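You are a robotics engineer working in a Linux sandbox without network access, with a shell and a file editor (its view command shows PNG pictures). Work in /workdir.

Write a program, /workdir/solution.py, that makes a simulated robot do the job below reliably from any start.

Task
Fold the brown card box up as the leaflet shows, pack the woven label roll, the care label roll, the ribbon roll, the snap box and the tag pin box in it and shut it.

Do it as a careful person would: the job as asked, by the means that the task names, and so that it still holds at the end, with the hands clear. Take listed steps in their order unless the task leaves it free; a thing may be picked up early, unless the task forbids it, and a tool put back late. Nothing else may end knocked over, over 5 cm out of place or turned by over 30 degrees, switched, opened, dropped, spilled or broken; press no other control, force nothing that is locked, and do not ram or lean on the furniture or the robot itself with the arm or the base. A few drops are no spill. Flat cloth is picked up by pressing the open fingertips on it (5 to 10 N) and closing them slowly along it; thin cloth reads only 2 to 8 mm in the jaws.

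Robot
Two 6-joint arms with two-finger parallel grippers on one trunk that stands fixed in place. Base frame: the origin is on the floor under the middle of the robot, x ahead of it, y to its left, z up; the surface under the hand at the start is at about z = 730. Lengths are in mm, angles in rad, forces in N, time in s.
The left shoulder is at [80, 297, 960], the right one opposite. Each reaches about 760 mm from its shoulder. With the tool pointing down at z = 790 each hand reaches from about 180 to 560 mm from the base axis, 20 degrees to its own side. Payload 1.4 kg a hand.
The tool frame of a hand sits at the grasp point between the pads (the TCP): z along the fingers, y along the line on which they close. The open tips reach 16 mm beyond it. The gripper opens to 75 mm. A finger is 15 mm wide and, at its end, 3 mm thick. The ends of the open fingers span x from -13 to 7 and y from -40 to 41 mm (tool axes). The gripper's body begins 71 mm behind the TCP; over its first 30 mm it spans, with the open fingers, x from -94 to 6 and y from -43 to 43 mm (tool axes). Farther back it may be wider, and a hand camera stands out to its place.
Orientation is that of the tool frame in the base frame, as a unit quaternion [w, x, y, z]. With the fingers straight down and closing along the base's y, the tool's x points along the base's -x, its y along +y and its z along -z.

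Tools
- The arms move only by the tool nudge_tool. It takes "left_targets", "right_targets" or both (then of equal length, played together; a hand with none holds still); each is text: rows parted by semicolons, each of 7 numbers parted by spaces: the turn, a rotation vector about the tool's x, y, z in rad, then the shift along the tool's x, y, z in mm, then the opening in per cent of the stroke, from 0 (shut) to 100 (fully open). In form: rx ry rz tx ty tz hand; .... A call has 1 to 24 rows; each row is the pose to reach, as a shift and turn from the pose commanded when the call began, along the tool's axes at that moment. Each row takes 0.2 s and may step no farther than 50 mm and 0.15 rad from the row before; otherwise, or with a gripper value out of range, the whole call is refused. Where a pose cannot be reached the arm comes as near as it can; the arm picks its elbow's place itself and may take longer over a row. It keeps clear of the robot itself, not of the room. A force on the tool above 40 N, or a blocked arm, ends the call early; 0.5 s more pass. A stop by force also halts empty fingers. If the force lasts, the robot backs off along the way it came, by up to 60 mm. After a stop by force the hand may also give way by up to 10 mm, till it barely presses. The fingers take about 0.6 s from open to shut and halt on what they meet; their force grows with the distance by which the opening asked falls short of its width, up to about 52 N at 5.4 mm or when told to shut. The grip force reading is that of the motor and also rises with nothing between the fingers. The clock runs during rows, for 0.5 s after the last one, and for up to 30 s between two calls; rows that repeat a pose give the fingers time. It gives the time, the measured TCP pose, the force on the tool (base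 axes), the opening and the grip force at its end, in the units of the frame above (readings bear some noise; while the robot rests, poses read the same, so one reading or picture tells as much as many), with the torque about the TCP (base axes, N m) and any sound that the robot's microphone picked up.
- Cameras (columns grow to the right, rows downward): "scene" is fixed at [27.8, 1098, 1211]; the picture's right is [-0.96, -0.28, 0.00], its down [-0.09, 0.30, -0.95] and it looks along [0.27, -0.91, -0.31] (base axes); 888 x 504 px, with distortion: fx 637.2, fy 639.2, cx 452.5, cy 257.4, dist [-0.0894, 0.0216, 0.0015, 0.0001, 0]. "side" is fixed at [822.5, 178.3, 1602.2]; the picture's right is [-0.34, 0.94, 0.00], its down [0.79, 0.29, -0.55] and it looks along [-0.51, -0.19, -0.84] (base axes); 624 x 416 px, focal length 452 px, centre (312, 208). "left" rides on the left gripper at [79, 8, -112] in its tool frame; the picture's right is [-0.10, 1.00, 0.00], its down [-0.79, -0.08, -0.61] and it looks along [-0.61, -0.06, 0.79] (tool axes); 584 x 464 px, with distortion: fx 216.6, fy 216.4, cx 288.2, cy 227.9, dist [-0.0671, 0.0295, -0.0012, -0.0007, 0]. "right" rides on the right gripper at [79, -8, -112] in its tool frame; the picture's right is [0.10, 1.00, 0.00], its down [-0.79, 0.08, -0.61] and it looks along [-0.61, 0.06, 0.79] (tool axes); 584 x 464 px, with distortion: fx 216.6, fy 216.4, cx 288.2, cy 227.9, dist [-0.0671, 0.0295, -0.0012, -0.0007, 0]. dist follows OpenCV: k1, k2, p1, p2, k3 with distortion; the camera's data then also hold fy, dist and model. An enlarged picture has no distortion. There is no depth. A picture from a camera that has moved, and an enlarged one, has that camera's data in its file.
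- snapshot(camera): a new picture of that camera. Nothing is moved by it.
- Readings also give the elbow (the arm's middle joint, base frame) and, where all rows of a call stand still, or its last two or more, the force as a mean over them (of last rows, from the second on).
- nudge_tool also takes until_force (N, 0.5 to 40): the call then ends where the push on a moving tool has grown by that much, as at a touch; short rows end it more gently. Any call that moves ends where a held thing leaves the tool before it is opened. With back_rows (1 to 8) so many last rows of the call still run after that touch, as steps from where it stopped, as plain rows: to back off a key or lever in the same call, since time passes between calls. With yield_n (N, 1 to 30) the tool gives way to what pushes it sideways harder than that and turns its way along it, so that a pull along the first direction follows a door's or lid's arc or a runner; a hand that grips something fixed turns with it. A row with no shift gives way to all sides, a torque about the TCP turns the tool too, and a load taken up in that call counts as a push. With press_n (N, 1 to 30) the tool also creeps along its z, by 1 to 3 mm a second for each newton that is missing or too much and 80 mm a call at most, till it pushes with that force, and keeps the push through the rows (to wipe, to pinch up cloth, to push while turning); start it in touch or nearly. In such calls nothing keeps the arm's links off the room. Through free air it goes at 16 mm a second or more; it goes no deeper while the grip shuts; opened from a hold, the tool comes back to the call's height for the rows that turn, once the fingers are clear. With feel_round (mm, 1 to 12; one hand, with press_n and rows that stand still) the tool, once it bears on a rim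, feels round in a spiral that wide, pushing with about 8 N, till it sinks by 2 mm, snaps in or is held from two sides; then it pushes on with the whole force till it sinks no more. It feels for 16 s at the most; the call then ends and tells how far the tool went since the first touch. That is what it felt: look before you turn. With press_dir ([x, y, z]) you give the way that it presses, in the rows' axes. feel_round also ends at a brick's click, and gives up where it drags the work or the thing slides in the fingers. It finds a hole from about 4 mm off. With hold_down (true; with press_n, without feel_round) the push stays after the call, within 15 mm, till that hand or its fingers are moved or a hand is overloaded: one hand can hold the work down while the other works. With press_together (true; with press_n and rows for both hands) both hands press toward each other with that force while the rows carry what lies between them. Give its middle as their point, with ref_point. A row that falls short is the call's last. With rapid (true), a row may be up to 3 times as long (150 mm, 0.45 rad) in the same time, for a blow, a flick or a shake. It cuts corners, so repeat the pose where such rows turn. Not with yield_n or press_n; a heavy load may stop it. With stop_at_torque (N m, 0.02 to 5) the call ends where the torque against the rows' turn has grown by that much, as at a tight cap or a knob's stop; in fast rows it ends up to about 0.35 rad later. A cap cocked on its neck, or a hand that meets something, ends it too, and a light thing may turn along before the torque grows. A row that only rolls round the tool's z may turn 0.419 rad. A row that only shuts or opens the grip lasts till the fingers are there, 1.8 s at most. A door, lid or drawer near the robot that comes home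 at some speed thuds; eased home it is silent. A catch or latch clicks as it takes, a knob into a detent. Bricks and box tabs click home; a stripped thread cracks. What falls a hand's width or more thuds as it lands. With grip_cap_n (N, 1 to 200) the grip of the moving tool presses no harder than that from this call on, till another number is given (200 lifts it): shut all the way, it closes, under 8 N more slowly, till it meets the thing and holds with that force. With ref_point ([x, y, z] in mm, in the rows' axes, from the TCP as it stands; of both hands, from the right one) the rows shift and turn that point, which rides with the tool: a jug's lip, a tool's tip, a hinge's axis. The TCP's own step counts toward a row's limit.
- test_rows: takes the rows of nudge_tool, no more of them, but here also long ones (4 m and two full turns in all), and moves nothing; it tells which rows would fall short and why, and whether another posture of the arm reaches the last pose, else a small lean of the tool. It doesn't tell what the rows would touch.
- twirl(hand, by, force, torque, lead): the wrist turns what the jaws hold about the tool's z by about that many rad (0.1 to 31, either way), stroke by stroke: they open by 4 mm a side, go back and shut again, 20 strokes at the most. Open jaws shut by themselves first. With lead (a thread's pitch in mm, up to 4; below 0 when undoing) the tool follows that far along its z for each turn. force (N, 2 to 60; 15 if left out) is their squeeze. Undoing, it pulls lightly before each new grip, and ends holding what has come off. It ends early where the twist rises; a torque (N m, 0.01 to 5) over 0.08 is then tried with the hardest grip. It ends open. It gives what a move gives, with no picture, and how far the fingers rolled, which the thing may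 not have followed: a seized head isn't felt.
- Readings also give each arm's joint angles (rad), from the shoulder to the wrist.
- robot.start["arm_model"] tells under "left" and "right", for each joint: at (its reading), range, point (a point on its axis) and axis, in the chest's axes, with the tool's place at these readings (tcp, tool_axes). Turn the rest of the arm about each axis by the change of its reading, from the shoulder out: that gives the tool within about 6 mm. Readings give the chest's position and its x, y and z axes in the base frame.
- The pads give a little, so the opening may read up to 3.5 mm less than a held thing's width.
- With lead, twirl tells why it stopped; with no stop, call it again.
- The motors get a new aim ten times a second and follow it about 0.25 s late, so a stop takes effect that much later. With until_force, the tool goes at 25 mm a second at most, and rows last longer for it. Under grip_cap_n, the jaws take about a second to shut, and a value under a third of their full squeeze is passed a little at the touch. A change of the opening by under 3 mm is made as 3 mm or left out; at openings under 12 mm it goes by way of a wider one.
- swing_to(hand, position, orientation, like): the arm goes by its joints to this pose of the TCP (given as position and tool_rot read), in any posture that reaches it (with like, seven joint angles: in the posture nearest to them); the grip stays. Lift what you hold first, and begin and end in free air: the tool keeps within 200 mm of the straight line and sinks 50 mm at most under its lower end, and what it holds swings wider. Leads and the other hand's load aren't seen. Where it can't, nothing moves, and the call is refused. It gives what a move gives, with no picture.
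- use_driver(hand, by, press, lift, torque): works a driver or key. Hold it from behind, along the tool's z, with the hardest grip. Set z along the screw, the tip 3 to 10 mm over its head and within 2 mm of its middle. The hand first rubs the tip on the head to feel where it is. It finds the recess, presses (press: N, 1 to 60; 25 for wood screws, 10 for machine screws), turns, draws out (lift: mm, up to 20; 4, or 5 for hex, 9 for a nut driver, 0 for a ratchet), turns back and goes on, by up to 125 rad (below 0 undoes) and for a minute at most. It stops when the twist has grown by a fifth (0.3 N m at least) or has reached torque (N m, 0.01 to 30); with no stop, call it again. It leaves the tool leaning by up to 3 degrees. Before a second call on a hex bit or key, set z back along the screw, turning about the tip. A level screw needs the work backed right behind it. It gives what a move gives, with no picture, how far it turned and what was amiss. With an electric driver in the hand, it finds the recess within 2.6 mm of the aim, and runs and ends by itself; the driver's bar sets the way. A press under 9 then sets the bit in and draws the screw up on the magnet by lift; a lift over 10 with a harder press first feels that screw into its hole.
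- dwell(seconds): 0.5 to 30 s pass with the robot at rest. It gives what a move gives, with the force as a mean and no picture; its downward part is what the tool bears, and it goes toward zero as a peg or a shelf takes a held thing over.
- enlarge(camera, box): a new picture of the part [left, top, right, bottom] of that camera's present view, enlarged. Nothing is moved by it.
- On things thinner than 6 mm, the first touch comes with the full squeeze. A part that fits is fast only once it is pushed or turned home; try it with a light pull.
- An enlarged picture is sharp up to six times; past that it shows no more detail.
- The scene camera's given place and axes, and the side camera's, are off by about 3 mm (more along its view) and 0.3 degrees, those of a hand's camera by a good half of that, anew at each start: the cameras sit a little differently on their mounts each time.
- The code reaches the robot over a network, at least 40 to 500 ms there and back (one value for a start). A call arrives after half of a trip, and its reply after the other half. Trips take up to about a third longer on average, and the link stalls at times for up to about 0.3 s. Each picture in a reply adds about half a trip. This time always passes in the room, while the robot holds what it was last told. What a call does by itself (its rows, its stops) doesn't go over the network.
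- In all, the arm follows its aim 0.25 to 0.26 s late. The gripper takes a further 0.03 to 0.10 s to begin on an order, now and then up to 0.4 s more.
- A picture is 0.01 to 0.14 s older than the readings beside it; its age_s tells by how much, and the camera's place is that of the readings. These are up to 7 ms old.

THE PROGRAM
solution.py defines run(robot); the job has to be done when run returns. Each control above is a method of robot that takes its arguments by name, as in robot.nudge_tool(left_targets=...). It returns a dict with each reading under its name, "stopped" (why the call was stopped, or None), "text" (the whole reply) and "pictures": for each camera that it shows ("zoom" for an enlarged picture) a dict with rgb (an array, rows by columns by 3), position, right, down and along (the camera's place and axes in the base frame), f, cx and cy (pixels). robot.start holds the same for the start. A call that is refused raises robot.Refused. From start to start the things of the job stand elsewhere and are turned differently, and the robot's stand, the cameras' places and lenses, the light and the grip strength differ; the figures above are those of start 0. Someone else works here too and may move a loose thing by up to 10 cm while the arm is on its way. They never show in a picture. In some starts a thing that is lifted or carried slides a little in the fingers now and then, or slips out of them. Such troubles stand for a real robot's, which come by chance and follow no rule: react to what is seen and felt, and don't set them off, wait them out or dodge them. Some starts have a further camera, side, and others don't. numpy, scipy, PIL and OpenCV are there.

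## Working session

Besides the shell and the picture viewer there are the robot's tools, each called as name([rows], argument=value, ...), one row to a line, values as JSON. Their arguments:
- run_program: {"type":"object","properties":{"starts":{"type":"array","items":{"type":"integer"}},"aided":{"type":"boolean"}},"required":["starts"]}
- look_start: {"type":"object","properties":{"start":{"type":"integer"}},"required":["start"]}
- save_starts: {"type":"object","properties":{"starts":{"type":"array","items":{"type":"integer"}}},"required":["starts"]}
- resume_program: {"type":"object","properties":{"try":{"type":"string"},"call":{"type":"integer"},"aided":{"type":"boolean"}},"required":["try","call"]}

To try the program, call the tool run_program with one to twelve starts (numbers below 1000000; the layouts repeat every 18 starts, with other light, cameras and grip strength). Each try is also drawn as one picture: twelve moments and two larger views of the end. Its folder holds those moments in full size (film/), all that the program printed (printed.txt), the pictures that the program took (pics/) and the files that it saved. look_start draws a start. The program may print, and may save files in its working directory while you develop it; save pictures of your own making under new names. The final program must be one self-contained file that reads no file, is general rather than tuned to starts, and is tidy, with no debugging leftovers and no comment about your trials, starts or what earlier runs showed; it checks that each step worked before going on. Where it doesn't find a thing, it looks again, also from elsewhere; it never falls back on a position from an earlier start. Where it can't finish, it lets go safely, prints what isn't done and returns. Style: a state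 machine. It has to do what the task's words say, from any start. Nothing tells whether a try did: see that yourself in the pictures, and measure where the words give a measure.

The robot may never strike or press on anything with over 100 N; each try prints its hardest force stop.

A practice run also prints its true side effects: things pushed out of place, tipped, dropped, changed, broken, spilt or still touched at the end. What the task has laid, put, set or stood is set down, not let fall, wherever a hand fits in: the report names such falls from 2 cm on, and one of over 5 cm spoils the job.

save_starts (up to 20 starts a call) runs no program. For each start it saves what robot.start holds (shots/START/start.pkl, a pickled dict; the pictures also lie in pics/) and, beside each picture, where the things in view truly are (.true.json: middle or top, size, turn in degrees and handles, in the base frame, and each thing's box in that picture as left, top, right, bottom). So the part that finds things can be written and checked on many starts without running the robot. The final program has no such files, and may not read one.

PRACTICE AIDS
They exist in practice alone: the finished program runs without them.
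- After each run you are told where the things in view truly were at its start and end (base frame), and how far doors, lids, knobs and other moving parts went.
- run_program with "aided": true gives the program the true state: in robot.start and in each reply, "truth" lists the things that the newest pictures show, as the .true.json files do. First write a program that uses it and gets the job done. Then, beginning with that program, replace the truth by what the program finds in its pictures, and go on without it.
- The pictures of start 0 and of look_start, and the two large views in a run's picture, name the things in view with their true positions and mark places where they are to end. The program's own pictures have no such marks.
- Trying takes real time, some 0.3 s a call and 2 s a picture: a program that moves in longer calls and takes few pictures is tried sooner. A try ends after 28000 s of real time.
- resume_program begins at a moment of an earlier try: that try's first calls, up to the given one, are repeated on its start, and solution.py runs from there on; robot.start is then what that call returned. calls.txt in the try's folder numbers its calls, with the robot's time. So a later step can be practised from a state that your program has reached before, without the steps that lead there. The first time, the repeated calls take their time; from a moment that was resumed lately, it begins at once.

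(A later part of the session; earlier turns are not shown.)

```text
truly, parts that move: brown card box left lid wing turns from 90 (shut) to 0 (open) degrees: 0 at the start, 0 to 172 on the way, 96.5 at the end; brown card box left back ear turns from 90 (shut) to 0 (open) degrees: 0 at the start, -28.3 to 153.9 on the way, 89.4 at the end; brown card box lid turns from 90 (shut) to 0 (open) degrees: -0 at the start, -0.6 to 95.6 on the way, 95.6 at the end; brown card box front wall turns from 90 (shut) to 0 (open) degrees: -0 at the start, -0.2 to 90.8 on the way, 89.4 at the end; brown card box right side turns from 90 (shut) to 0 (open) degrees: 0 at the start, 0 to 161.4 on the way, 90.9 at the end; brown card box right front ear turns from 90 (shut) to 0 (open) degrees: -0 at the start, -78.9 to 170.2 on the way, 89.6 at the end; brown card box back wall turns from 90 (shut) to 0 (open) degrees: -0 at the start, -0.9 to 90.6 on the way, 87.5 at the end; brown card box wall top turns from 90 (shut) to 0 (open) degrees: -0 at the start, -0.2 to 99 on the way, 88.1 at the end
pack: the ribbon roll has moved
The box is folded, packed and shut.

start 205: the program ran to its end; ended at 1155 s after 665 calls; force stops 0; side effects: none; picture: runs/143_start205/film.png
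truly, at the start (base frame, mm): brown card box middle [428.0, -28.0, 731.0], turned -174.0 degrees; woven label roll middle [641.0, 102.0, 739.0], turned -88.0 degrees; brown card box inside top [428.0, -30.0, 733.0], turned -174.0 degrees; care label roll middle [599.0, -294.0, 740.0], turned 52.0 degrees; ribbon roll middle [630.0, -89.0, 738.0], turned 119.0 degrees; snap box middle [524.0, 220.0, 740.0], turned 90.0 degrees; tag pin box middle [632.0, -18.0, 740.0], turned 92.0 degrees; brown card box right lid wing middle [338.0, -215.0, 731.0], turned to 0.0 degrees (shut 90.0, open 0.0); brown card box right back ear middle [319.0, -129.0, 731.0], turned to 0.0 degrees (shut 90.0, open 0.0); brown card box inner wall middle [413.0, 111.0, 731.0], turned to 0.0 degrees (shut 90.0, open 0.0); brown card box lid middle [446.0, -201.0, 731.0], turned to -0.0 degrees (shut 90.0, open 0.0); brown card box wall top middle [415.0, 86.0, 731.0], turned to -0.0 degrees (shut 90.0, open 0.0); brown card box back wall middle [437.0, -117.0, 731.0], turned to -0.0 degrees (shut 90.0, open 0.0); brown card box front wall middle [418.0, 60.0, 731.0], turned to -0.0 degrees (shut 90.0, open 0.0); brown card box right front ear middle [300.0, 50.0, 731.0], turned to -0.0 degrees (shut 90.0, open 0.0); brown card box lid flap middle [454.0, -280.0, 731.0], turned to 0.0 degrees (shut 90.0, open 0.0)
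truly, at the end (base frame, mm): brown card box middle [380.0, 18.0, 731.0], turned -176.0 degrees; woven label roll middle [382.0, -11.0, 742.0], turned -115.0 degrees; brown card box inside top [380.0, 16.0, 733.0], turned -176.0 degrees; care label roll middle [325.0, -13.0, 743.0], turned 27.0 degrees; ribbon roll middle [440.0, -8.0, 741.0], turned 49.0 degrees; snap box middle [339.0, 45.0, 743.0], turned 5.0 degrees; tag pin box middle [414.0, 43.0, 743.0], turned -179.0 degrees; small square tray middle [370.0, 360.0, 741.0], turned -90.0 degrees; spare label bundle middle [335.0, 472.0, 742.0], turned -84.0 degrees; thread reel middle [415.0, 470.0, 757.0], turned 90.0 degrees; brown card box wall top middle [375.0, 81.0, 777.0], turned to 88.1 degrees (shut 90.0, open 0.0); brown card box right front ear middle [308.0, 77.0, 754.0], turned to 89.6 degrees (shut 90.0, open 0.0); brown card box front wall middle [375.0, 84.0, 754.0], turned to 89.4 degrees (shut 90.0, open 0.0); brown card box inner wall middle [376.0, 77.0, 755.0], turned to 91.2 degrees (shut 90.0, open 0.0); brown card box lid flap middle [376.0, 73.0, 752.0], turned to 83.9 degrees (shut 90.0, open 0.0); brown card box right back ear middle [313.0, -50.0, 754.0], turned to 89.5 degrees (shut 90.0, open 0.0)
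truly, parts that move: brown card box right lid wing turns from 90 (shut) to 0 (open) degrees: 0 at the start, 0 to 172 on the way, 89.8 at the end; brown card box right back ear turns from 90 (shut) to 0 (open) degrees: 0 at the start, -24.9 to 164.5 on the way, 89.5 at the end; brown card box inner wall turns from 90 (shut) to 0 (open) degrees: 0 at the start, 0 to 111.1 on the way, 91.2 at the end; brown card box lid turns from 90 (shut) to 0 (open) degrees: -0 at the start, -2.5 to 95.5 on the way, 95.5 at the end; brown card box wall top turns from 90 (shut) to 0 (open) degrees: -0 at the start, -0.1 to 98.5 on the way, 88.1 at the end; brown card box back wall turns from 90 (shut) to 0 (open) degrees: -0 at the start, -1.1 to 90.6 on the way, 87.6 at the end; brown card box front wall turns from 90 (shut) to 0 (open) degrees: -0 at the start, -0.2 to 92.5 on the way, 89.4 at the end; brown card box right front ear turns from 90 (shut) to 0 (open) degrees: -0 at the start, -24.7 to 166.1 on the way, 89.6 at the end
The box is folded, packed and shut.

start 206: the program ran to its end; ended at 1455 s after 775 calls; force stops 0; side effects: none; picture: runs/143_start206/film.png
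truly, at the start (base frame, mm): brown card box middle [393.0, 201.0, 731.0], turned 152.0 degrees; woven label roll middle [548.0, -100.0, 739.0], turned -9.0 degrees; brown card box inside top [392.0, 200.0, 733.0], turned 152.0 degrees; care label roll middle [549.0, 33.0, 740.0], turned 64.0 degrees; ribbon roll middle [640.0, 119.0, 738.0], turned -74.0 degrees; snap box middle [622.0, 363.0, 740.0], turned -149.0 degrees; tag pin box middle [557.0, 140.0, 740.0], turned 65.0 degrees; brown card box right side middle [287.0, 256.0, 731.0], turned to 0.0 degrees (shut 90.0, open 0.0); brown card box lid flap middle [276.0, -23.0, 731.0], turned to 0.0 degrees (shut 90.0, open 0.0); brown card box front wall middle [434.0, 280.0, 731.0], turned to -0.0 degrees (shut 90.0, open 0.0); brown card box right front ear middle [330.0, 337.0, 731.0], turned to -0.0 degrees (shut 90.0, open 0.0); brown card box left lid wing middle [408.0, -5.0, 731.0], turned to 0.0 degrees (shut 90.0, open 0.0); brown card box back wall middle [351.0, 122.0, 731.0], turned to -0.0 degrees (shut 90.0, open 0.0); brown card box right back ear middle [246.0, 177.0, 731.0], turned to 0.0 degrees (shut 90.0, open 0.0); brown card box lid middle [313.0, 47.0, 731.0], turned to -0.0 degrees (shut 90.0, open 0.0); brown card box wall top middle [446.0, 303.0, 731.0], turned to -0.0 degrees (shut 90.0, open 0.0)
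truly, at the end (base frame, mm): brown card box middle [376.0, 22.0, 731.0], turned -176.0 degrees; woven label roll middle [321.0, -8.0, 742.0], turned -6.0 degrees; brown card box inside top [376.0, 20.0, 733.0], turned -176.0 degrees; care label roll middle [377.0, -5.0, 743.0], turned 52.0 degrees; ribbon roll middle [433.0, 2.0, 741.0], turned -86.0 degrees; snap box middle [334.0, 47.0, 743.0], turned -176.0 degrees; tag pin box middle [408.0, 52.0, 743.0], turned 3.0 degrees; small square tray middle [320.0, 510.0, 741.0], turned -90.0 degrees; brown card box wall top middle [372.0, 86.0, 777.0], turned to 88.2 degrees (shut 90.0, open 0.0); brown card box right front ear middle [304.0, 81.0, 754.0], turned to 89.6 degrees (shut 90.0, open 0.0); brown card box front wall middle [371.0, 89.0, 754.0], turned to 89.4 degrees (shut 90.0, open 0.0); brown card box inner wall middle [372.0, 82.0, 755.0], turned to 91.0 degrees (shut 90.0, open 0.0); brown card box lid flap middle [372.0, 77.0, 752.0], turned to 83.9 degrees (shut 90.0, open 0.0); brown card box left front ear middle [440.0, 90.0, 754.0], turned to 89.6 degrees (shut 90.0, open 0.0); brown card box right back ear middle [309.0, -46.0, 754.0], turned to 89.4 degrees (shut 90.0, open 0.0); thread reel middle [365.0, 620.0, 757.0], turned 90.0 degrees
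truly, parts that move: brown card box right side turns from 90 (shut) to 0 (open) degrees: 0 at the start, 0 to 161.4 on the way, 89.3 at the end; brown card box lid flap turns from 90 (shut) to 0 (open) degrees: 0 at the start, 0 to 122.6 on the way, 83.9 at the end; brown card box front wall turns from 90 (shut) to 0 (open) degrees: -0 at the start, -0.2 to 91.1 on the way, 89.4 at the end; brown card box right front ear turns from 90 (shut) to 0 (open) degrees: -0 at the start, -78.9 to 166.8 on the way, 89.6 at the end; brown card box left lid wing turns from 90 (shut) to 0 (open) degrees: 0 at the start, 0 to 172 on the way, 95.6 at the end; brown card box back wall turns from 90 (shut) to 0 (open) degrees: -0 at the start, -6.8 to 90.7 on the way, 87.4 at the end; brown card box right back ear turns from 90 (shut) to 0 (open) degrees: 0 at the start, -78.9 to 171.8 on the way, 89.4 at the end; brown card box lid turns from 90 (shut) to 0 (open) degrees: -0 at the start, -5.7 to 95.5 on the way, 95.5 at the end
sides: a pose was out of reach
The box is folded, packed and shut.

start 207: the program ran to its end; ended at 1244 s after 723 calls; force stops 0; side effects: none; picture: runs/143_start207/film.png
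truly, at the start (base frame, mm): brown card box middle [417.0, 161.0, 731.0], turned 155.0 degrees; woven label roll middle [667.0, -96.0, 739.0], turned -137.0 degrees; brown card box inside top [416.0, 160.0, 733.0], turned 155.0 degrees; care label roll middle [659.0, 0.0, 740.0], turned 82.0 degrees; ribbon roll middle [518.0, -154.0, 738.0], turned 57.0 degrees; snap box middle [638.0, 89.0, 740.0], turned 14.0 degrees; tag pin box middle [667.0, 268.0, 740.0], turned 68.0 degrees; brown card box lid flap middle [309.0, -67.0, 731.0], turned to 0.0 degrees (shut 90.0, open 0.0); brown card box lid middle [343.0, 5.0, 731.0], turned to -0.0 degrees (shut 90.0, open 0.0); brown card box left lid wing middle [440.0, -44.0, 731.0], turned to 0.0 degrees (shut 90.0, open 0.0); brown card box right side middle [309.0, 212.0, 731.0], turned to 0.0 degrees (shut 90.0, open 0.0); brown card box right lid wing middle [244.0, 49.0, 731.0], turned to 0.0 degrees (shut 90.0, open 0.0); brown card box right front ear middle [348.0, 295.0, 731.0], turned to -0.0 degrees (shut 90.0, open 0.0); brown card box right back ear middle [272.0, 132.0, 731.0], turned to 0.0 degrees (shut 90.0, open 0.0); brown card box back wall middle [379.0, 81.0, 731.0], turned to -0.0 degrees (shut 90.0, open 0.0); brown card box front wall middle [455.0, 242.0, 731.0], turned to -0.0 degrees (shut 90.0, open 0.0)
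truly, at the end (base frame, mm): brown card box middle [378.0, 35.0, 731.0], turned -176.0 degrees; woven label roll middle [381.0, 10.0, 742.0], turned -119.0 degrees; brown card box inside top [379.0, 33.0, 733.0], turned -176.0 degrees; care label roll middle [325.0, 9.0, 743.0], turned -34.0 degrees; ribbon roll middle [435.0, 11.0, 741.0], turned 37.0 degrees; snap box middle [334.0, 64.0, 743.0], turned -175.0 degrees; tag pin box middle [411.0, 65.0, 743.0], turned 3.0 degrees; small square tray middle [370.0, 510.0, 741.0], turned -90.0 degrees; brown card box wall top middle [374.0, 98.0, 777.0], turned to 87.8 degrees (shut 90.0, open 0.0); brown card box right front ear middle [307.0, 94.0, 754.0], turned to 89.6 degrees (shut 90.0, open 0.0); brown card box front wall middle [374.0, 102.0, 754.0], turned to 89.3 degrees (shut 90.0, open 0.0); brown card box inner wall middle [375.0, 95.0, 755.0], turned to 91.3 degrees (shut 90.0, open 0.0); brown card box lid flap middle [375.0, 90.0, 752.0], turned to 83.9 degrees (shut 90.0, open 0.0); brown card box left front ear middle [442.0, 103.0, 754.0], turned to 89.6 degrees (shut 90.0, open 0.0); brown card box right back ear middle [312.0, -33.0, 754.0], turned to 89.4 degrees (shut 90.0, open 0.0); brown card box right side middle [282.0, 29.0, 754.0], turned to 89.8 degrees (shut 90.0, open 0.0)
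truly, parts that move: brown card box lid flap turns from 90 (shut) to 0 (open) degrees: 0 at the start, 0 to 117.7 on the way, 83.9 at the end; brown card box lid turns from 90 (shut) to 0 (open) degrees: -0 at the start, -0.7 to 95.7 on the way, 95.7 at the end; brown card box left lid wing turns from 90 (shut) to 0 (open) degrees: 0 at the start, 0 to 172 on the way, 95.7 at the end; brown card box right side turns from 90 (shut) to 0 (open) degrees: 0 at the start, 0 to 149 on the way, 89.8 at the end; brown card box right lid wing turns from 90 (shut) to 0 (open) degrees: 0 at the start, 0 to 172 on the way, 89.7 at the end; brown card box right front ear turns from 90 (shut) to 0 (open) degrees: -0 at the start, -26.8 to 163.7 on the way, 89.6 at the end; brown card box right back ear turns from 90 (shut) to 0 (open) degrees: 0 at the start, -27 to 169 on the way, 89.4 at the end; brown card box back wall turns from 90 (shut) to 0 (open) degrees: -0 at the start, -1.7 to 90.6 on the way, 87.4 at the end
clear: the ribbon roll was missed
clear: the ribbon roll has moved
The box is folded, packed and shut.

start 208: the program ran to its end; ended at 1544 s after 875 calls; force stops 0; side effects: none; picture: runs/143_start208/film.png
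truly, at the start (base frame, mm): brown card box middle [418.0, -44.0, 731.0], turned 176.0 degrees; woven label roll middle [628.0, -319.0, 739.0], turned -4.0 degrees; brown card box inside top [418.0, -46.0, 733.0], turned 176.0 degrees; care label roll middle [598.0, -217.0, 740.0], turned 139.0 degrees; ribbon roll middle [644.0, 24.0, 738.0], turned -57.0 degrees; snap box middle [565.0, 168.0, 740.0], turned 119.0 degrees; tag pin box middle [660.0, 167.0, 740.0], turned 49.0 degrees; brown card box back wall middle [411.0, -133.0, 731.0], turned to -0.0 degrees (shut 90.0, open 0.0); brown card box right back ear middle [293.0, -124.0, 731.0], turned to 0.0 degrees (shut 90.0, open 0.0); brown card box lid middle [405.0, -217.0, 731.0], turned to -0.0 degrees (shut 90.0, open 0.0); brown card box right lid wing middle [296.0, -212.0, 731.0], turned to 0.0 degrees (shut 90.0, open 0.0); brown card box right side middle [299.0, -35.0, 731.0], turned to 0.0 degrees (shut 90.0, open 0.0); spare label bundle middle [385.0, 472.0, 742.0], turned -84.0 degrees; brown card box lid flap middle [399.0, -296.0, 731.0], turned to 0.0 degrees (shut 90.0, open 0.0); brown card box left back ear middle [530.0, -141.0, 731.0], turned to 0.0 degrees (shut 90.0, open 0.0); brown card box left lid wing middle [513.0, -228.0, 731.0], turned to 0.0 degrees (shut 90.0, open 0.0)
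truly, at the end (base frame, mm): brown card box middle [402.0, 37.0, 731.0], turned 180.0 degrees; woven label roll middle [397.0, 6.0, 742.0], turned 11.0 degrees; brown card box inside top [402.0, 35.0, 733.0], turned 180.0 degrees; care label roll middle [343.0, 11.0, 743.0], turned 139.0 degrees; ribbon roll middle [457.0, 7.0, 741.0], turned -88.0 degrees; snap box middle [362.0, 65.0, 743.0], turned 0.0 degrees; tag pin box middle [437.0, 63.0, 743.0], turned 1.0 degrees; small square tray middle [420.0, 360.0, 741.0], turned -90.0 degrees; spare label bundle middle [385.0, 472.0, 742.0], turned -84.0 degrees; thread reel middle [465.0, 470.0, 757.0], turned 90.0 degrees; brown card box right front ear middle [334.0, 101.0, 754.0], turned to 89.6 degrees (shut 90.0, open 0.0); brown card box wall top middle [402.0, 101.0, 777.0], turned to 88.8 degrees (shut 90.0, open 0.0); brown card box front wall middle [402.0, 104.0, 754.0], turned to 89.4 degrees (shut 90.0, open 0.0); brown card box inner wall middle [402.0, 97.0, 755.0], turned to 90.4 degrees (shut 90.0, open 0.0); brown card box lid flap middle [402.0, 92.0, 752.0], turned to 84.0 degrees (shut 90.0, open 0.0); brown card box right side middle [306.0, 37.0, 754.0], turned to 90.2 degrees (shut 90.0, open 0.0)
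truly, parts that move: brown card box back wall turns from 90 (shut) to 0 (open) degrees: -0 at the start, -1.2 to 90.6 on the way, 87.4 at the end; brown card box right back ear turns from 90 (shut) to 0 (open) degrees: 0 at the start, -78.9 to 171.7 on the way, 89.4 at the end; brown card box lid turns from 90 (shut) to 0 (open) degrees: -0 at the start, -0.5 to 95.4 on the way, 95.4 at the end; brown card box right lid wing turns from 90 (shut) to 0 (open) degrees: 0 at the start, 0 to 172 on the way, 89.6 at the end; brown card box right side turns from 90 (shut) to 0 (open) degrees: 0 at the start, 0 to 161.2 on the way, 90.2 at the end; brown card box lid flap turns from 90 (shut) to 0 (open) degrees: 0 at the start, 0 to 108 on the way, 84 at the end; brown card box left back ear turns from 90 (shut) to 0 (open) degrees: 0 at the start, -15.4 to 158.9 on the way, 89.4 at the end; brown card box left lid wing turns from 90 (shut) to 0 (open) degrees: 0 at the start, 0 to 172 on the way, 94.4 at the end
The box is folded, packed and shut.

start 209: the program ran to its end; ended at 1552 s after 849 calls; force stops 0; side effects: none; picture: runs/143_start209/film.png
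truly, at the start (base frame, mm): brown card box middle [371.0, 11.0, 731.0], turned -30.0 degrees; woven label roll middle [589.0, -211.0, 739.0], turned 108.0 degrees; brown card box inside top [372.0, 13.0, 733.0], turned -30.0 degrees; care label roll middle [623.0, -112.0, 740.0], turned -11.0 degrees; ribbon roll middle [588.0, 33.0, 738.0], turned -110.0 degrees; snap box middle [656.0, 255.0, 740.0], turned 94.0 degrees; tag pin box middle [681.0, 131.0, 740.0], turned -29.0 degrees; thread reel middle [365.0, 520.0, 757.0], turned 90.0 degrees; spare label bundle middle [285.0, 522.0, 742.0], turned -84.0 degrees; small square tray middle [320.0, 410.0, 741.0], turned -90.0 degrees; brown card box inner wall middle [301.0, -110.0, 731.0], turned to 0.0 degrees (shut 90.0, open 0.0); brown card box wall top middle [314.0, -88.0, 731.0], turned to -0.0 degrees (shut 90.0, open 0.0); brown card box front wall middle [327.0, -66.0, 731.0], turned to -0.0 degrees (shut 90.0, open 0.0); folded yellow t-shirt middle [525.0, 450.0, 761.0], turned -89.0 degrees; brown card box right front ear middle [429.0, -128.0, 731.0], turned to -0.0 degrees (shut 90.0, open 0.0); folded yellow t-shirt middle [535.0, 454.0, 740.0], turned -91.0 degrees
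truly, at the end (base frame, mm): brown card box middle [381.0, -30.0, 731.0], turned -5.0 degrees; woven label roll middle [382.0, -2.0, 742.0], turned 134.0 degrees; brown card box inside top [382.0, -28.0, 733.0], turned -5.0 degrees; care label roll middle [328.0, 1.0, 743.0], turned 120.0 degrees; ribbon roll middle [436.0, -12.0, 741.0], turned -158.0 degrees; snap box middle [339.0, -50.0, 743.0], turned -1.0 degrees; tag pin box middle [414.0, -57.0, 743.0], turned 175.0 degrees; small square tray middle [320.0, 410.0, 741.0], turned -90.0 degrees; thread reel middle [365.0, 520.0, 757.0], turned 90.0 degrees; spare label bundle middle [285.0, 522.0, 742.0], turned -84.0 degrees; brown card box wall top middle [375.0, -93.0, 777.0], turned to 88.0 degrees (shut 90.0, open 0.0); brown card box left front ear middle [308.0, -87.0, 754.0], turned to 89.6 degrees (shut 90.0, open 0.0); brown card box front wall middle [375.0, -96.0, 754.0], turned to 89.4 degrees (shut 90.0, open 0.0); brown card box inner wall middle [376.0, -89.0, 755.0], turned to 91.2 degrees (shut 90.0, open 0.0); folded yellow t-shirt middle [525.0, 450.0, 761.0], turned -89.0 degrees; brown card box lid flap middle [376.0, -85.0, 752.0], turned to 83.8 degrees (shut 90.0, open 0.0)
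truly, parts that move: brown card box inner wall turns from 90 (shut) to 0 (open) degrees: 0 at the start, -0.7 to 110.7 on the way, 91.2 at the end; brown card box wall top turns from 90 (shut) to 0 (open) degrees: -0 at the start, -0.1 to 98.9 on the way, 88 at the end; brown card box front wall turns from 90 (shut) to 0 (open) degrees: -0 at the start, -0.1 to 90.8 on the way, 89.4 at the end; brown card box right front ear turns from 90 (shut) to 0 (open) degrees: -0 at the start, -29.1 to 154.9 on the way, 89.6 at the end; brown card box lid turns from 90 (shut) to 0 (open) degrees: -0 at the start, -4.4 to 95.6 on the way, 95.6 at the end; brown card box back wall turns from 90 (shut) to 0 (open) degrees: -0 at the start, -1.5 to 90.6 on the way, 87.4 at the end; brown card box right side turns from 90 (shut) to 0 (open) degrees: 0 at the start, 0 to 149.7 on the way, 90.1 at the end; brown card box left lid wing turns from 90 (shut) to 0 (open) degrees: 0 at the start, 0 to 172 on the way, 89.5 at the end
sides: the box has moved
sides: the box has moved
sides: the box has moved
cover: a pose was out of reach
pack: the ribbon roll has moved
The box is folded, packed and shut.

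start 210: the program ran to its end; ended at 1475 s after 797 calls; force stops 0; side effects: none; picture: runs/143_start210/film.png
truly, at the start (base frame, mm): brown card box middle [439.0, -25.0, 731.0], turned -158.0 degrees; woven label roll middle [709.0, -210.0, 739.0], turned -125.0 degrees; brown card box inside top [440.0, -27.0, 733.0], turned -158.0 degrees; care label roll middle [714.0, -290.0, 740.0], turned -98.0 degrees; ribbon roll middle [704.0, -82.0, 738.0], turned 87.0 degrees; snap box middle [688.0, 78.0, 740.0], turned -137.0 degrees; tag pin box middle [585.0, 214.0, 740.0], turned 155.0 degrees; brown card box inner wall middle [387.0, 105.0, 731.0], turned to 0.0 degrees (shut 90.0, open 0.0); brown card box wall top middle [396.0, 82.0, 731.0], turned to -0.0 degrees (shut 90.0, open 0.0); brown card box front wall middle [406.0, 58.0, 731.0], turned to -0.0 degrees (shut 90.0, open 0.0); brown card box left front ear middle [515.0, 104.0, 731.0], turned to -0.0 degrees (shut 90.0, open 0.0); brown card box right front ear middle [294.0, 16.0, 731.0], turned to -0.0 degrees (shut 90.0, open 0.0); brown card box right back ear middle [361.0, -152.0, 731.0], turned to 0.0 degrees (shut 90.0, open 0.0); brown card box right side middle [328.0, -70.0, 731.0], turned to 0.0 degrees (shut 90.0, open 0.0); small square tray middle [420.0, 360.0, 741.0], turned -90.0 degrees; brown card box right lid wing middle [403.0, -229.0, 731.0], turned to 0.0 degrees (shut 90.0, open 0.0)
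truly, at the end (base frame, mm): brown card box middle [391.0, 33.0, 731.0], turned -179.0 degrees; woven label roll middle [387.0, 8.0, 742.0], turned -121.0 degrees; brown card box inside top [391.0, 32.0, 733.0], turned -179.0 degrees; care label roll middle [446.0, 9.0, 743.0], turned -125.0 degrees; ribbon roll middle [336.0, 3.0, 741.0], turned 59.0 degrees; snap box middle [351.0, 57.0, 743.0], turned -179.0 degrees; tag pin box middle [429.0, 58.0, 743.0], turned -179.0 degrees; small square tray middle [420.0, 360.0, 741.0], turned -90.0 degrees; spare label bundle middle [385.0, 472.0, 742.0], turned -84.0 degrees; thread reel middle [465.0, 470.0, 757.0], turned 90.0 degrees; brown card box wall top middle [389.0, 97.0, 777.0], turned to 88.5 degrees (shut 90.0, open 0.0); brown card box right front ear middle [321.0, 95.0, 754.0], turned to 89.6 degrees (shut 90.0, open 0.0); brown card box front wall middle [389.0, 100.0, 754.0], turned to 89.3 degrees (shut 90.0, open 0.0); brown card box inner wall middle [390.0, 93.0, 755.0], turned to 90.6 degrees (shut 90.0, open 0.0); brown card box lid flap middle [390.0, 88.0, 752.0], turned to 84.0 degrees (shut 90.0, open 0.0); brown card box left front ear middle [457.0, 98.0, 754.0], turned to 89.6 degrees (shut 90.0, open 0.0)
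truly, parts that move: brown card box inner wall turns from 90 (shut) to 0 (open) degrees: 0 at the start, -0.6 to 110.6 on the way, 90.6 at the end; brown card box wall top turns from 90 (shut) to 0 (open) degrees: -0 at the start, -0.6 to 98 on the way, 88.5 at the end; brown card box front wall turns from 90 (shut) to 0 (open) degrees: -0 at the start, -0.1 to 90.6 on the way, 89.3 at the end; brown card box left front ear turns from 90 (shut) to 0 (open) degrees: -0 at the start, -34.3 to 161.2 on the way, 89.6 at the end; brown card box right front ear turns from 90 (shut) to 0 (open) degrees: -0 at the start, -29.1 to 160.3 on the way, 89.6 at the end; brown card box right back ear turns from 90 (shut) to 0 (open) degrees: 0 at the start, -29.3 to 172 on the way, 89.9 at the end; brown card box right side turns from 90 (shut) to 0 (open) degrees: 0 at the start, 0 to 150 on the way, 89.7 at the end; brown card box right lid wing turns from 90 (shut) to 0 (open) degrees: 0 at the start, 0 to 172 on the way, 90.4 at the end
The box is folded, packed and shut.

start 211: the program ran to its end; ended at 1450 s after 796 calls; force stops 0; side effects: none; picture: runs/143_start211/film.png
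truly, at the start (base frame, mm): brown card box middle [278.0, -134.0, 731.0], turned -155.0 degrees; woven label roll middle [571.0, -136.0, 739.0], turned 99.0 degrees; brown card box inside top [279.0, -135.0, 733.0], turned -155.0 degrees; care label roll middle [538.0, -352.0, 740.0], turned -56.0 degrees; ribbon roll middle [423.0, 27.0, 738.0], turned -85.0 degrees; snap box middle [470.0, -67.0, 740.0], turned -7.0 degrees; tag pin box middle [499.0, 50.0, 740.0], turned 158.0 degrees; thread reel middle [315.0, 470.0, 757.0], turned 90.0 degrees; brown card box lid middle [352.0, -291.0, 731.0], turned to -0.0 degrees (shut 90.0, open 0.0); folded yellow t-shirt middle [475.0, 400.0, 761.0], turned -89.0 degrees; brown card box right lid wing middle [254.0, -339.0, 731.0], turned to 0.0 degrees (shut 90.0, open 0.0); brown card box lid flap middle [385.0, -363.0, 731.0], turned to 0.0 degrees (shut 90.0, open 0.0); brown card box back wall middle [316.0, -215.0, 731.0], turned to -0.0 degrees (shut 90.0, open 0.0); folded yellow t-shirt middle [485.0, 404.0, 740.0], turned -91.0 degrees; brown card box right back ear middle [208.0, -264.0, 731.0], turned to 0.0 degrees (shut 90.0, open 0.0); spare label bundle middle [235.0, 472.0, 742.0], turned -84.0 degrees
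truly, at the end (base frame, mm): brown card box middle [390.0, 32.0, 731.0], turned -175.0 degrees; woven label roll middle [394.0, 9.0, 742.0], turned 0.0 degrees; brown card box inside top [391.0, 30.0, 733.0], turned -175.0 degrees; care label roll middle [337.0, 4.0, 743.0], turned -24.0 degrees; ribbon roll middle [445.0, 15.0, 741.0], turned -141.0 degrees; snap box middle [346.0, 56.0, 743.0], turned 7.0 degrees; small square tray middle [270.0, 360.0, 741.0], turned -90.0 degrees; thread reel middle [315.0, 470.0, 757.0], turned 90.0 degrees; spare label bundle middle [235.0, 472.0, 742.0], turned -84.0 degrees; folded yellow t-shirt middle [475.0, 400.0, 761.0], turned -89.0 degrees; folded yellow t-shirt middle [485.0, 404.0, 740.0], turned -91.0 degrees; brown card box wall top middle [384.0, 95.0, 777.0], turned to 87.1 degrees (shut 90.0, open 0.0); brown card box front wall middle [384.0, 99.0, 754.0], turned to 89.4 degrees (shut 90.0, open 0.0); brown card box inner wall middle [385.0, 92.0, 755.0], turned to 92.1 degrees (shut 90.0, open 0.0); brown card box lid flap middle [385.0, 87.0, 752.0], turned to 83.8 degrees (shut 90.0, open 0.0); brown card box left front ear middle [452.0, 102.0, 754.0], turned to 89.6 degrees (shut 90.0, open 0.0)
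truly, parts that move: brown card box lid turns from 90 (shut) to 0 (open) degrees: -0 at the start, -0.6 to 95.6 on the way, 95.6 at the end; brown card box right lid wing turns from 90 (shut) to 0 (open) degrees: 0 at the start, 0 to 172 on the way, 90 at the end; brown card box lid flap turns from 90 (shut) to 0 (open) degrees: 0 at the start, 0 to 120.8 on the way, 83.8 at the end; brown card box back wall turns from 90 (shut) to 0 (open) degrees: -0 at the start, -0.9 to 90.6 on the way, 87.4 at the end; brown card box right back ear turns from 90 (shut) to 0 (open) degrees: 0 at the start, -25.3 to 166.5 on the way, 89.6 at the end; brown card box left front ear turns from 90 (shut) to 0 (open) degrees: -0 at the start, -34.3 to 149.8 on the way, 89.6 at the end; brown card box left side turns from 90 (shut) to 0 (open) degrees: 0 at the start, 0 to 151 on the way, 89.8 at the end; brown card box left lid wing turns from 90 (shut) to 0 (open) degrees: 0 at the start, 0 to 172 on the way, 98.1 at the end
clear: the woven label roll has moved
clear: the woven label roll has moved
The box is folded, packed and shut.

start 212: the program ran to its end; ended at 1509 s after 759 calls; force stops 1, the hardest at 40 N; side effects: none; picture: runs/143_start212/film.png
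truly, at the start (base frame, mm): brown card box middle [438.0, 232.0, 731.0], turned 145.0 degrees; woven label roll middle [521.0, -42.0, 739.0], turned 133.0 degrees; brown card box inside top [437.0, 230.0, 733.0], turned 145.0 degrees; care label roll middle [673.0, -36.0, 740.0], turned 174.0 degrees; ribbon roll middle [642.0, 33.0, 738.0], turned -100.0 degrees; snap box middle [622.0, 107.0, 740.0], turned -33.0 degrees; tag pin box middle [628.0, 394.0, 740.0], turned -8.0 degrees; brown card box lid flap middle [292.0, 25.0, 731.0], turned to 0.0 degrees (shut 90.0, open 0.0); brown card box right back ear middle [290.0, 228.0, 731.0], turned to 0.0 degrees (shut 90.0, open 0.0); brown card box right side middle [341.0, 301.0, 731.0], turned to 0.0 degrees (shut 90.0, open 0.0); brown card box back wall middle [386.0, 159.0, 731.0], turned to -0.0 degrees (shut 90.0, open 0.0); brown card box right lid wing middle [247.0, 151.0, 731.0], turned to 0.0 degrees (shut 90.0, open 0.0); brown card box lid middle [338.0, 90.0, 731.0], turned to -0.0 degrees (shut 90.0, open 0.0); brown card box left lid wing middle [425.0, 25.0, 731.0], turned to 0.0 degrees (shut 90.0, open 0.0); brown card box right front ear middle [394.0, 375.0, 731.0], turned to -0.0 degrees (shut 90.0, open 0.0); brown card box front wall middle [490.0, 304.0, 731.0], turned to -0.0 degrees (shut 90.0, open 0.0)
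truly, at the end (base frame, mm): brown card box middle [381.0, 31.0, 731.0], turned -177.0 degrees; woven label roll middle [327.0, 4.0, 742.0], turned 58.0 degrees; brown card box inside top [381.0, 29.0, 733.0], turned -177.0 degrees; care label roll middle [382.0, 3.0, 743.0], turned 162.0 degrees; ribbon roll middle [439.0, 12.0, 741.0], turned -21.0 degrees; snap box middle [339.0, 55.0, 743.0], turned 3.0 degrees; tag pin box middle [417.0, 59.0, 743.0], turned -177.0 degrees; small square tray middle [370.0, 510.0, 741.0], turned -90.0 degrees; brown card box wall top middle [378.0, 94.0, 777.0], turned to 86.2 degrees (shut 90.0, open 0.0); brown card box right front ear middle [310.0, 90.0, 754.0], turned to 89.6 degrees (shut 90.0, open 0.0); brown card box front wall middle [378.0, 98.0, 754.0], turned to 89.4 degrees (shut 90.0, open 0.0); brown card box inner wall middle [378.0, 91.0, 755.0], turned to 93.1 degrees (shut 90.0, open 0.0); brown card box lid flap middle [378.0, 86.0, 752.0], turned to 83.7 degrees (shut 90.0, open 0.0); brown card box left front ear middle [446.0, 98.0, 754.0], turned to 89.6 degrees (shut 90.0, open 0.0); brown card box right back ear middle [314.0, -36.0, 754.0], turned to 89.6 degrees (shut 90.0, open 0.0); spare label bundle middle [335.0, 622.0, 742.0], turned -84.0 degrees
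truly, parts that move: brown card box lid flap turns from 90 (shut) to 0 (open) degrees: 0 at the start, 0 to 110 on the way, 83.7 at the end; brown card box right back ear turns from 90 (shut) to 0 (open) degrees: 0 at the start, -28.8 to 166.1 on the way, 89.6 at the end; brown card box right side turns from 90 (shut) to 0 (open) degrees: 0 at the start, 0 to 149.8 on the way, 89.8 at the end; brown card box back wall turns from 90 (shut) to 0 (open) degrees: -0 at the start, -2.1 to 90.6 on the way, 87.4 at the end; brown card box right lid wing turns from 90 (shut) to 0 (open) degrees: 0 at the start, 0 to 172 on the way, 89.3 at the end; brown card box lid turns from 90 (shut) to 0 (open) degrees: -0 at the start, -3.8 to 95.6 on the way, 95.6 at the end; brown card box left lid wing turns from 90 (shut) to 0 (open) degrees: 0 at the start, 0 to 172 on the way, 96.5 at the end; brown card box right front ear turns from 90 (shut) to 0 (open) degrees: -0 at the start, -28.6 to 161.5 on the way, 89.6 at the end
ears: stopped: stopped in row 3 (left hand): the force on the tool passed its limit at 40 N (the readings are from after the stop); the commanded pose is now the measured one
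The box is folded, packed and shut.

start 213: the program ran to its end; ended at 1568 s after 811 calls; force stops 0; side effects: none; picture: runs/143_start213/film.png
truly, at the start (base frame, mm): brown card box middle [483.0, 127.0, 731.0], turned 164.0 degrees; woven label roll middle [568.0, -239.0, 739.0], turned 81.0 degrees; brown card box inside top [482.0, 126.0, 733.0], turned 164.0 degrees; care label roll middle [622.0, -61.0, 740.0], turned 75.0 degrees; ribbon roll middle [673.0, 123.0, 738.0], turned 0.0 degrees; snap box middle [687.0, 231.0, 740.0], turned 176.0 degrees; tag pin box middle [679.0, 311.0, 740.0], turned 26.0 degrees; brown card box right lid wing middle [329.0, -11.0, 731.0], turned to 0.0 degrees (shut 90.0, open 0.0); brown card box lid flap middle [412.0, -115.0, 731.0], turned to 0.0 degrees (shut 90.0, open 0.0); brown card box lid middle [434.0, -39.0, 731.0], turned to -0.0 degrees (shut 90.0, open 0.0); brown card box right back ear middle [344.0, 75.0, 731.0], turned to 0.0 degrees (shut 90.0, open 0.0); brown card box right side middle [368.0, 161.0, 731.0], turned to 0.0 degrees (shut 90.0, open 0.0); brown card box back wall middle [458.0, 42.0, 731.0], turned to -0.0 degrees (shut 90.0, open 0.0); brown card box right front ear middle [394.0, 249.0, 731.0], turned to -0.0 degrees (shut 90.0, open 0.0); brown card box left lid wing middle [538.0, -72.0, 731.0], turned to 0.0 degrees (shut 90.0, open 0.0); brown card box left back ear middle [572.0, 9.0, 731.0], turned to 0.0 degrees (shut 90.0, open 0.0)
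truly, at the end (base frame, mm): brown card box middle [380.0, 33.0, 731.0], turned -176.0 degrees; woven label roll middle [325.0, 2.0, 742.0], turned 10.0 degrees; brown card box inside top [380.0, 31.0, 733.0], turned -176.0 degrees; care label roll middle [380.0, 4.0, 743.0], turned 94.0 degrees; ribbon roll middle [435.0, 13.0, 741.0], turned 18.0 degrees; snap box middle [337.0, 55.0, 743.0], turned -175.0 degrees; tag pin box middle [414.0, 62.0, 743.0], turned 6.0 degrees; small square tray middle [420.0, 460.0, 741.0], turned -90.0 degrees; brown card box wall top middle [375.0, 96.0, 777.0], turned to 89.0 degrees (shut 90.0, open 0.0); brown card box right front ear middle [307.0, 91.0, 754.0], turned to 89.6 degrees (shut 90.0, open 0.0); brown card box front wall middle [374.0, 99.0, 754.0], turned to 89.4 degrees (shut 90.0, open 0.0); brown card box inner wall middle [375.0, 93.0, 755.0], turned to 90.6 degrees (shut 90.0, open 0.0); brown card box lid flap middle [375.0, 88.0, 754.0], turned to 84.2 degrees (shut 90.0, open 0.0); spare label bundle middle [385.0, 572.0, 742.0], turned -84.0 degrees; brown card box left front ear middle [442.0, 101.0, 754.0], turned to 89.6 degrees (shut 90.0, open 0.0); thread reel middle [465.0, 570.0, 757.0], turned 90.0 degrees
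truly, parts that move: brown card box right lid wing turns from 90 (shut) to 0 (open) degrees: 0 at the start, 0 to 172 on the way, 90.1 at the end; brown card box lid flap turns from 90 (shut) to 0 (open) degrees: 0 at the start, 0 to 125.2 on the way, 84.2 at the end; brown card box lid turns from 90 (shut) to 0 (open) degrees: -0 at the start, -4.6 to 94.9 on the way, 94.9 at the end; brown card box right back ear turns from 90 (shut) to 0 (open) degrees: 0 at the start, -26.4 to 172 on the way, 89.4 at the end; brown card box right side turns from 90 (shut) to 0 (open) degrees: 0 at the start, 0 to 148.7 on the way, 89.4 at the end; brown card box back wall turns from 90 (shut) to 0 (open) degrees: -0 at the start, -1.6 to 90.6 on the way, 87.3 at the end; brown card box right front ear turns from 90 (shut) to 0 (open) degrees: -0 at the start, -26.2 to 172 on the way, 89.6 at the end; brown card box left lid wing turns from 90 (shut) to 0 (open) degrees: 0 at the start, 0 to 172 on the way, 94.8 at the end
sides: stopped: stopped in row 3 (left hand): the arm was blocked (hand on something outside); the commanded pose is now the measured one
sides: a pose was out of reach
sides: a pose was out of reach
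sides: a pose was out of reach
cover: a pose was out of reach
The box is folded, packed and shut.
```

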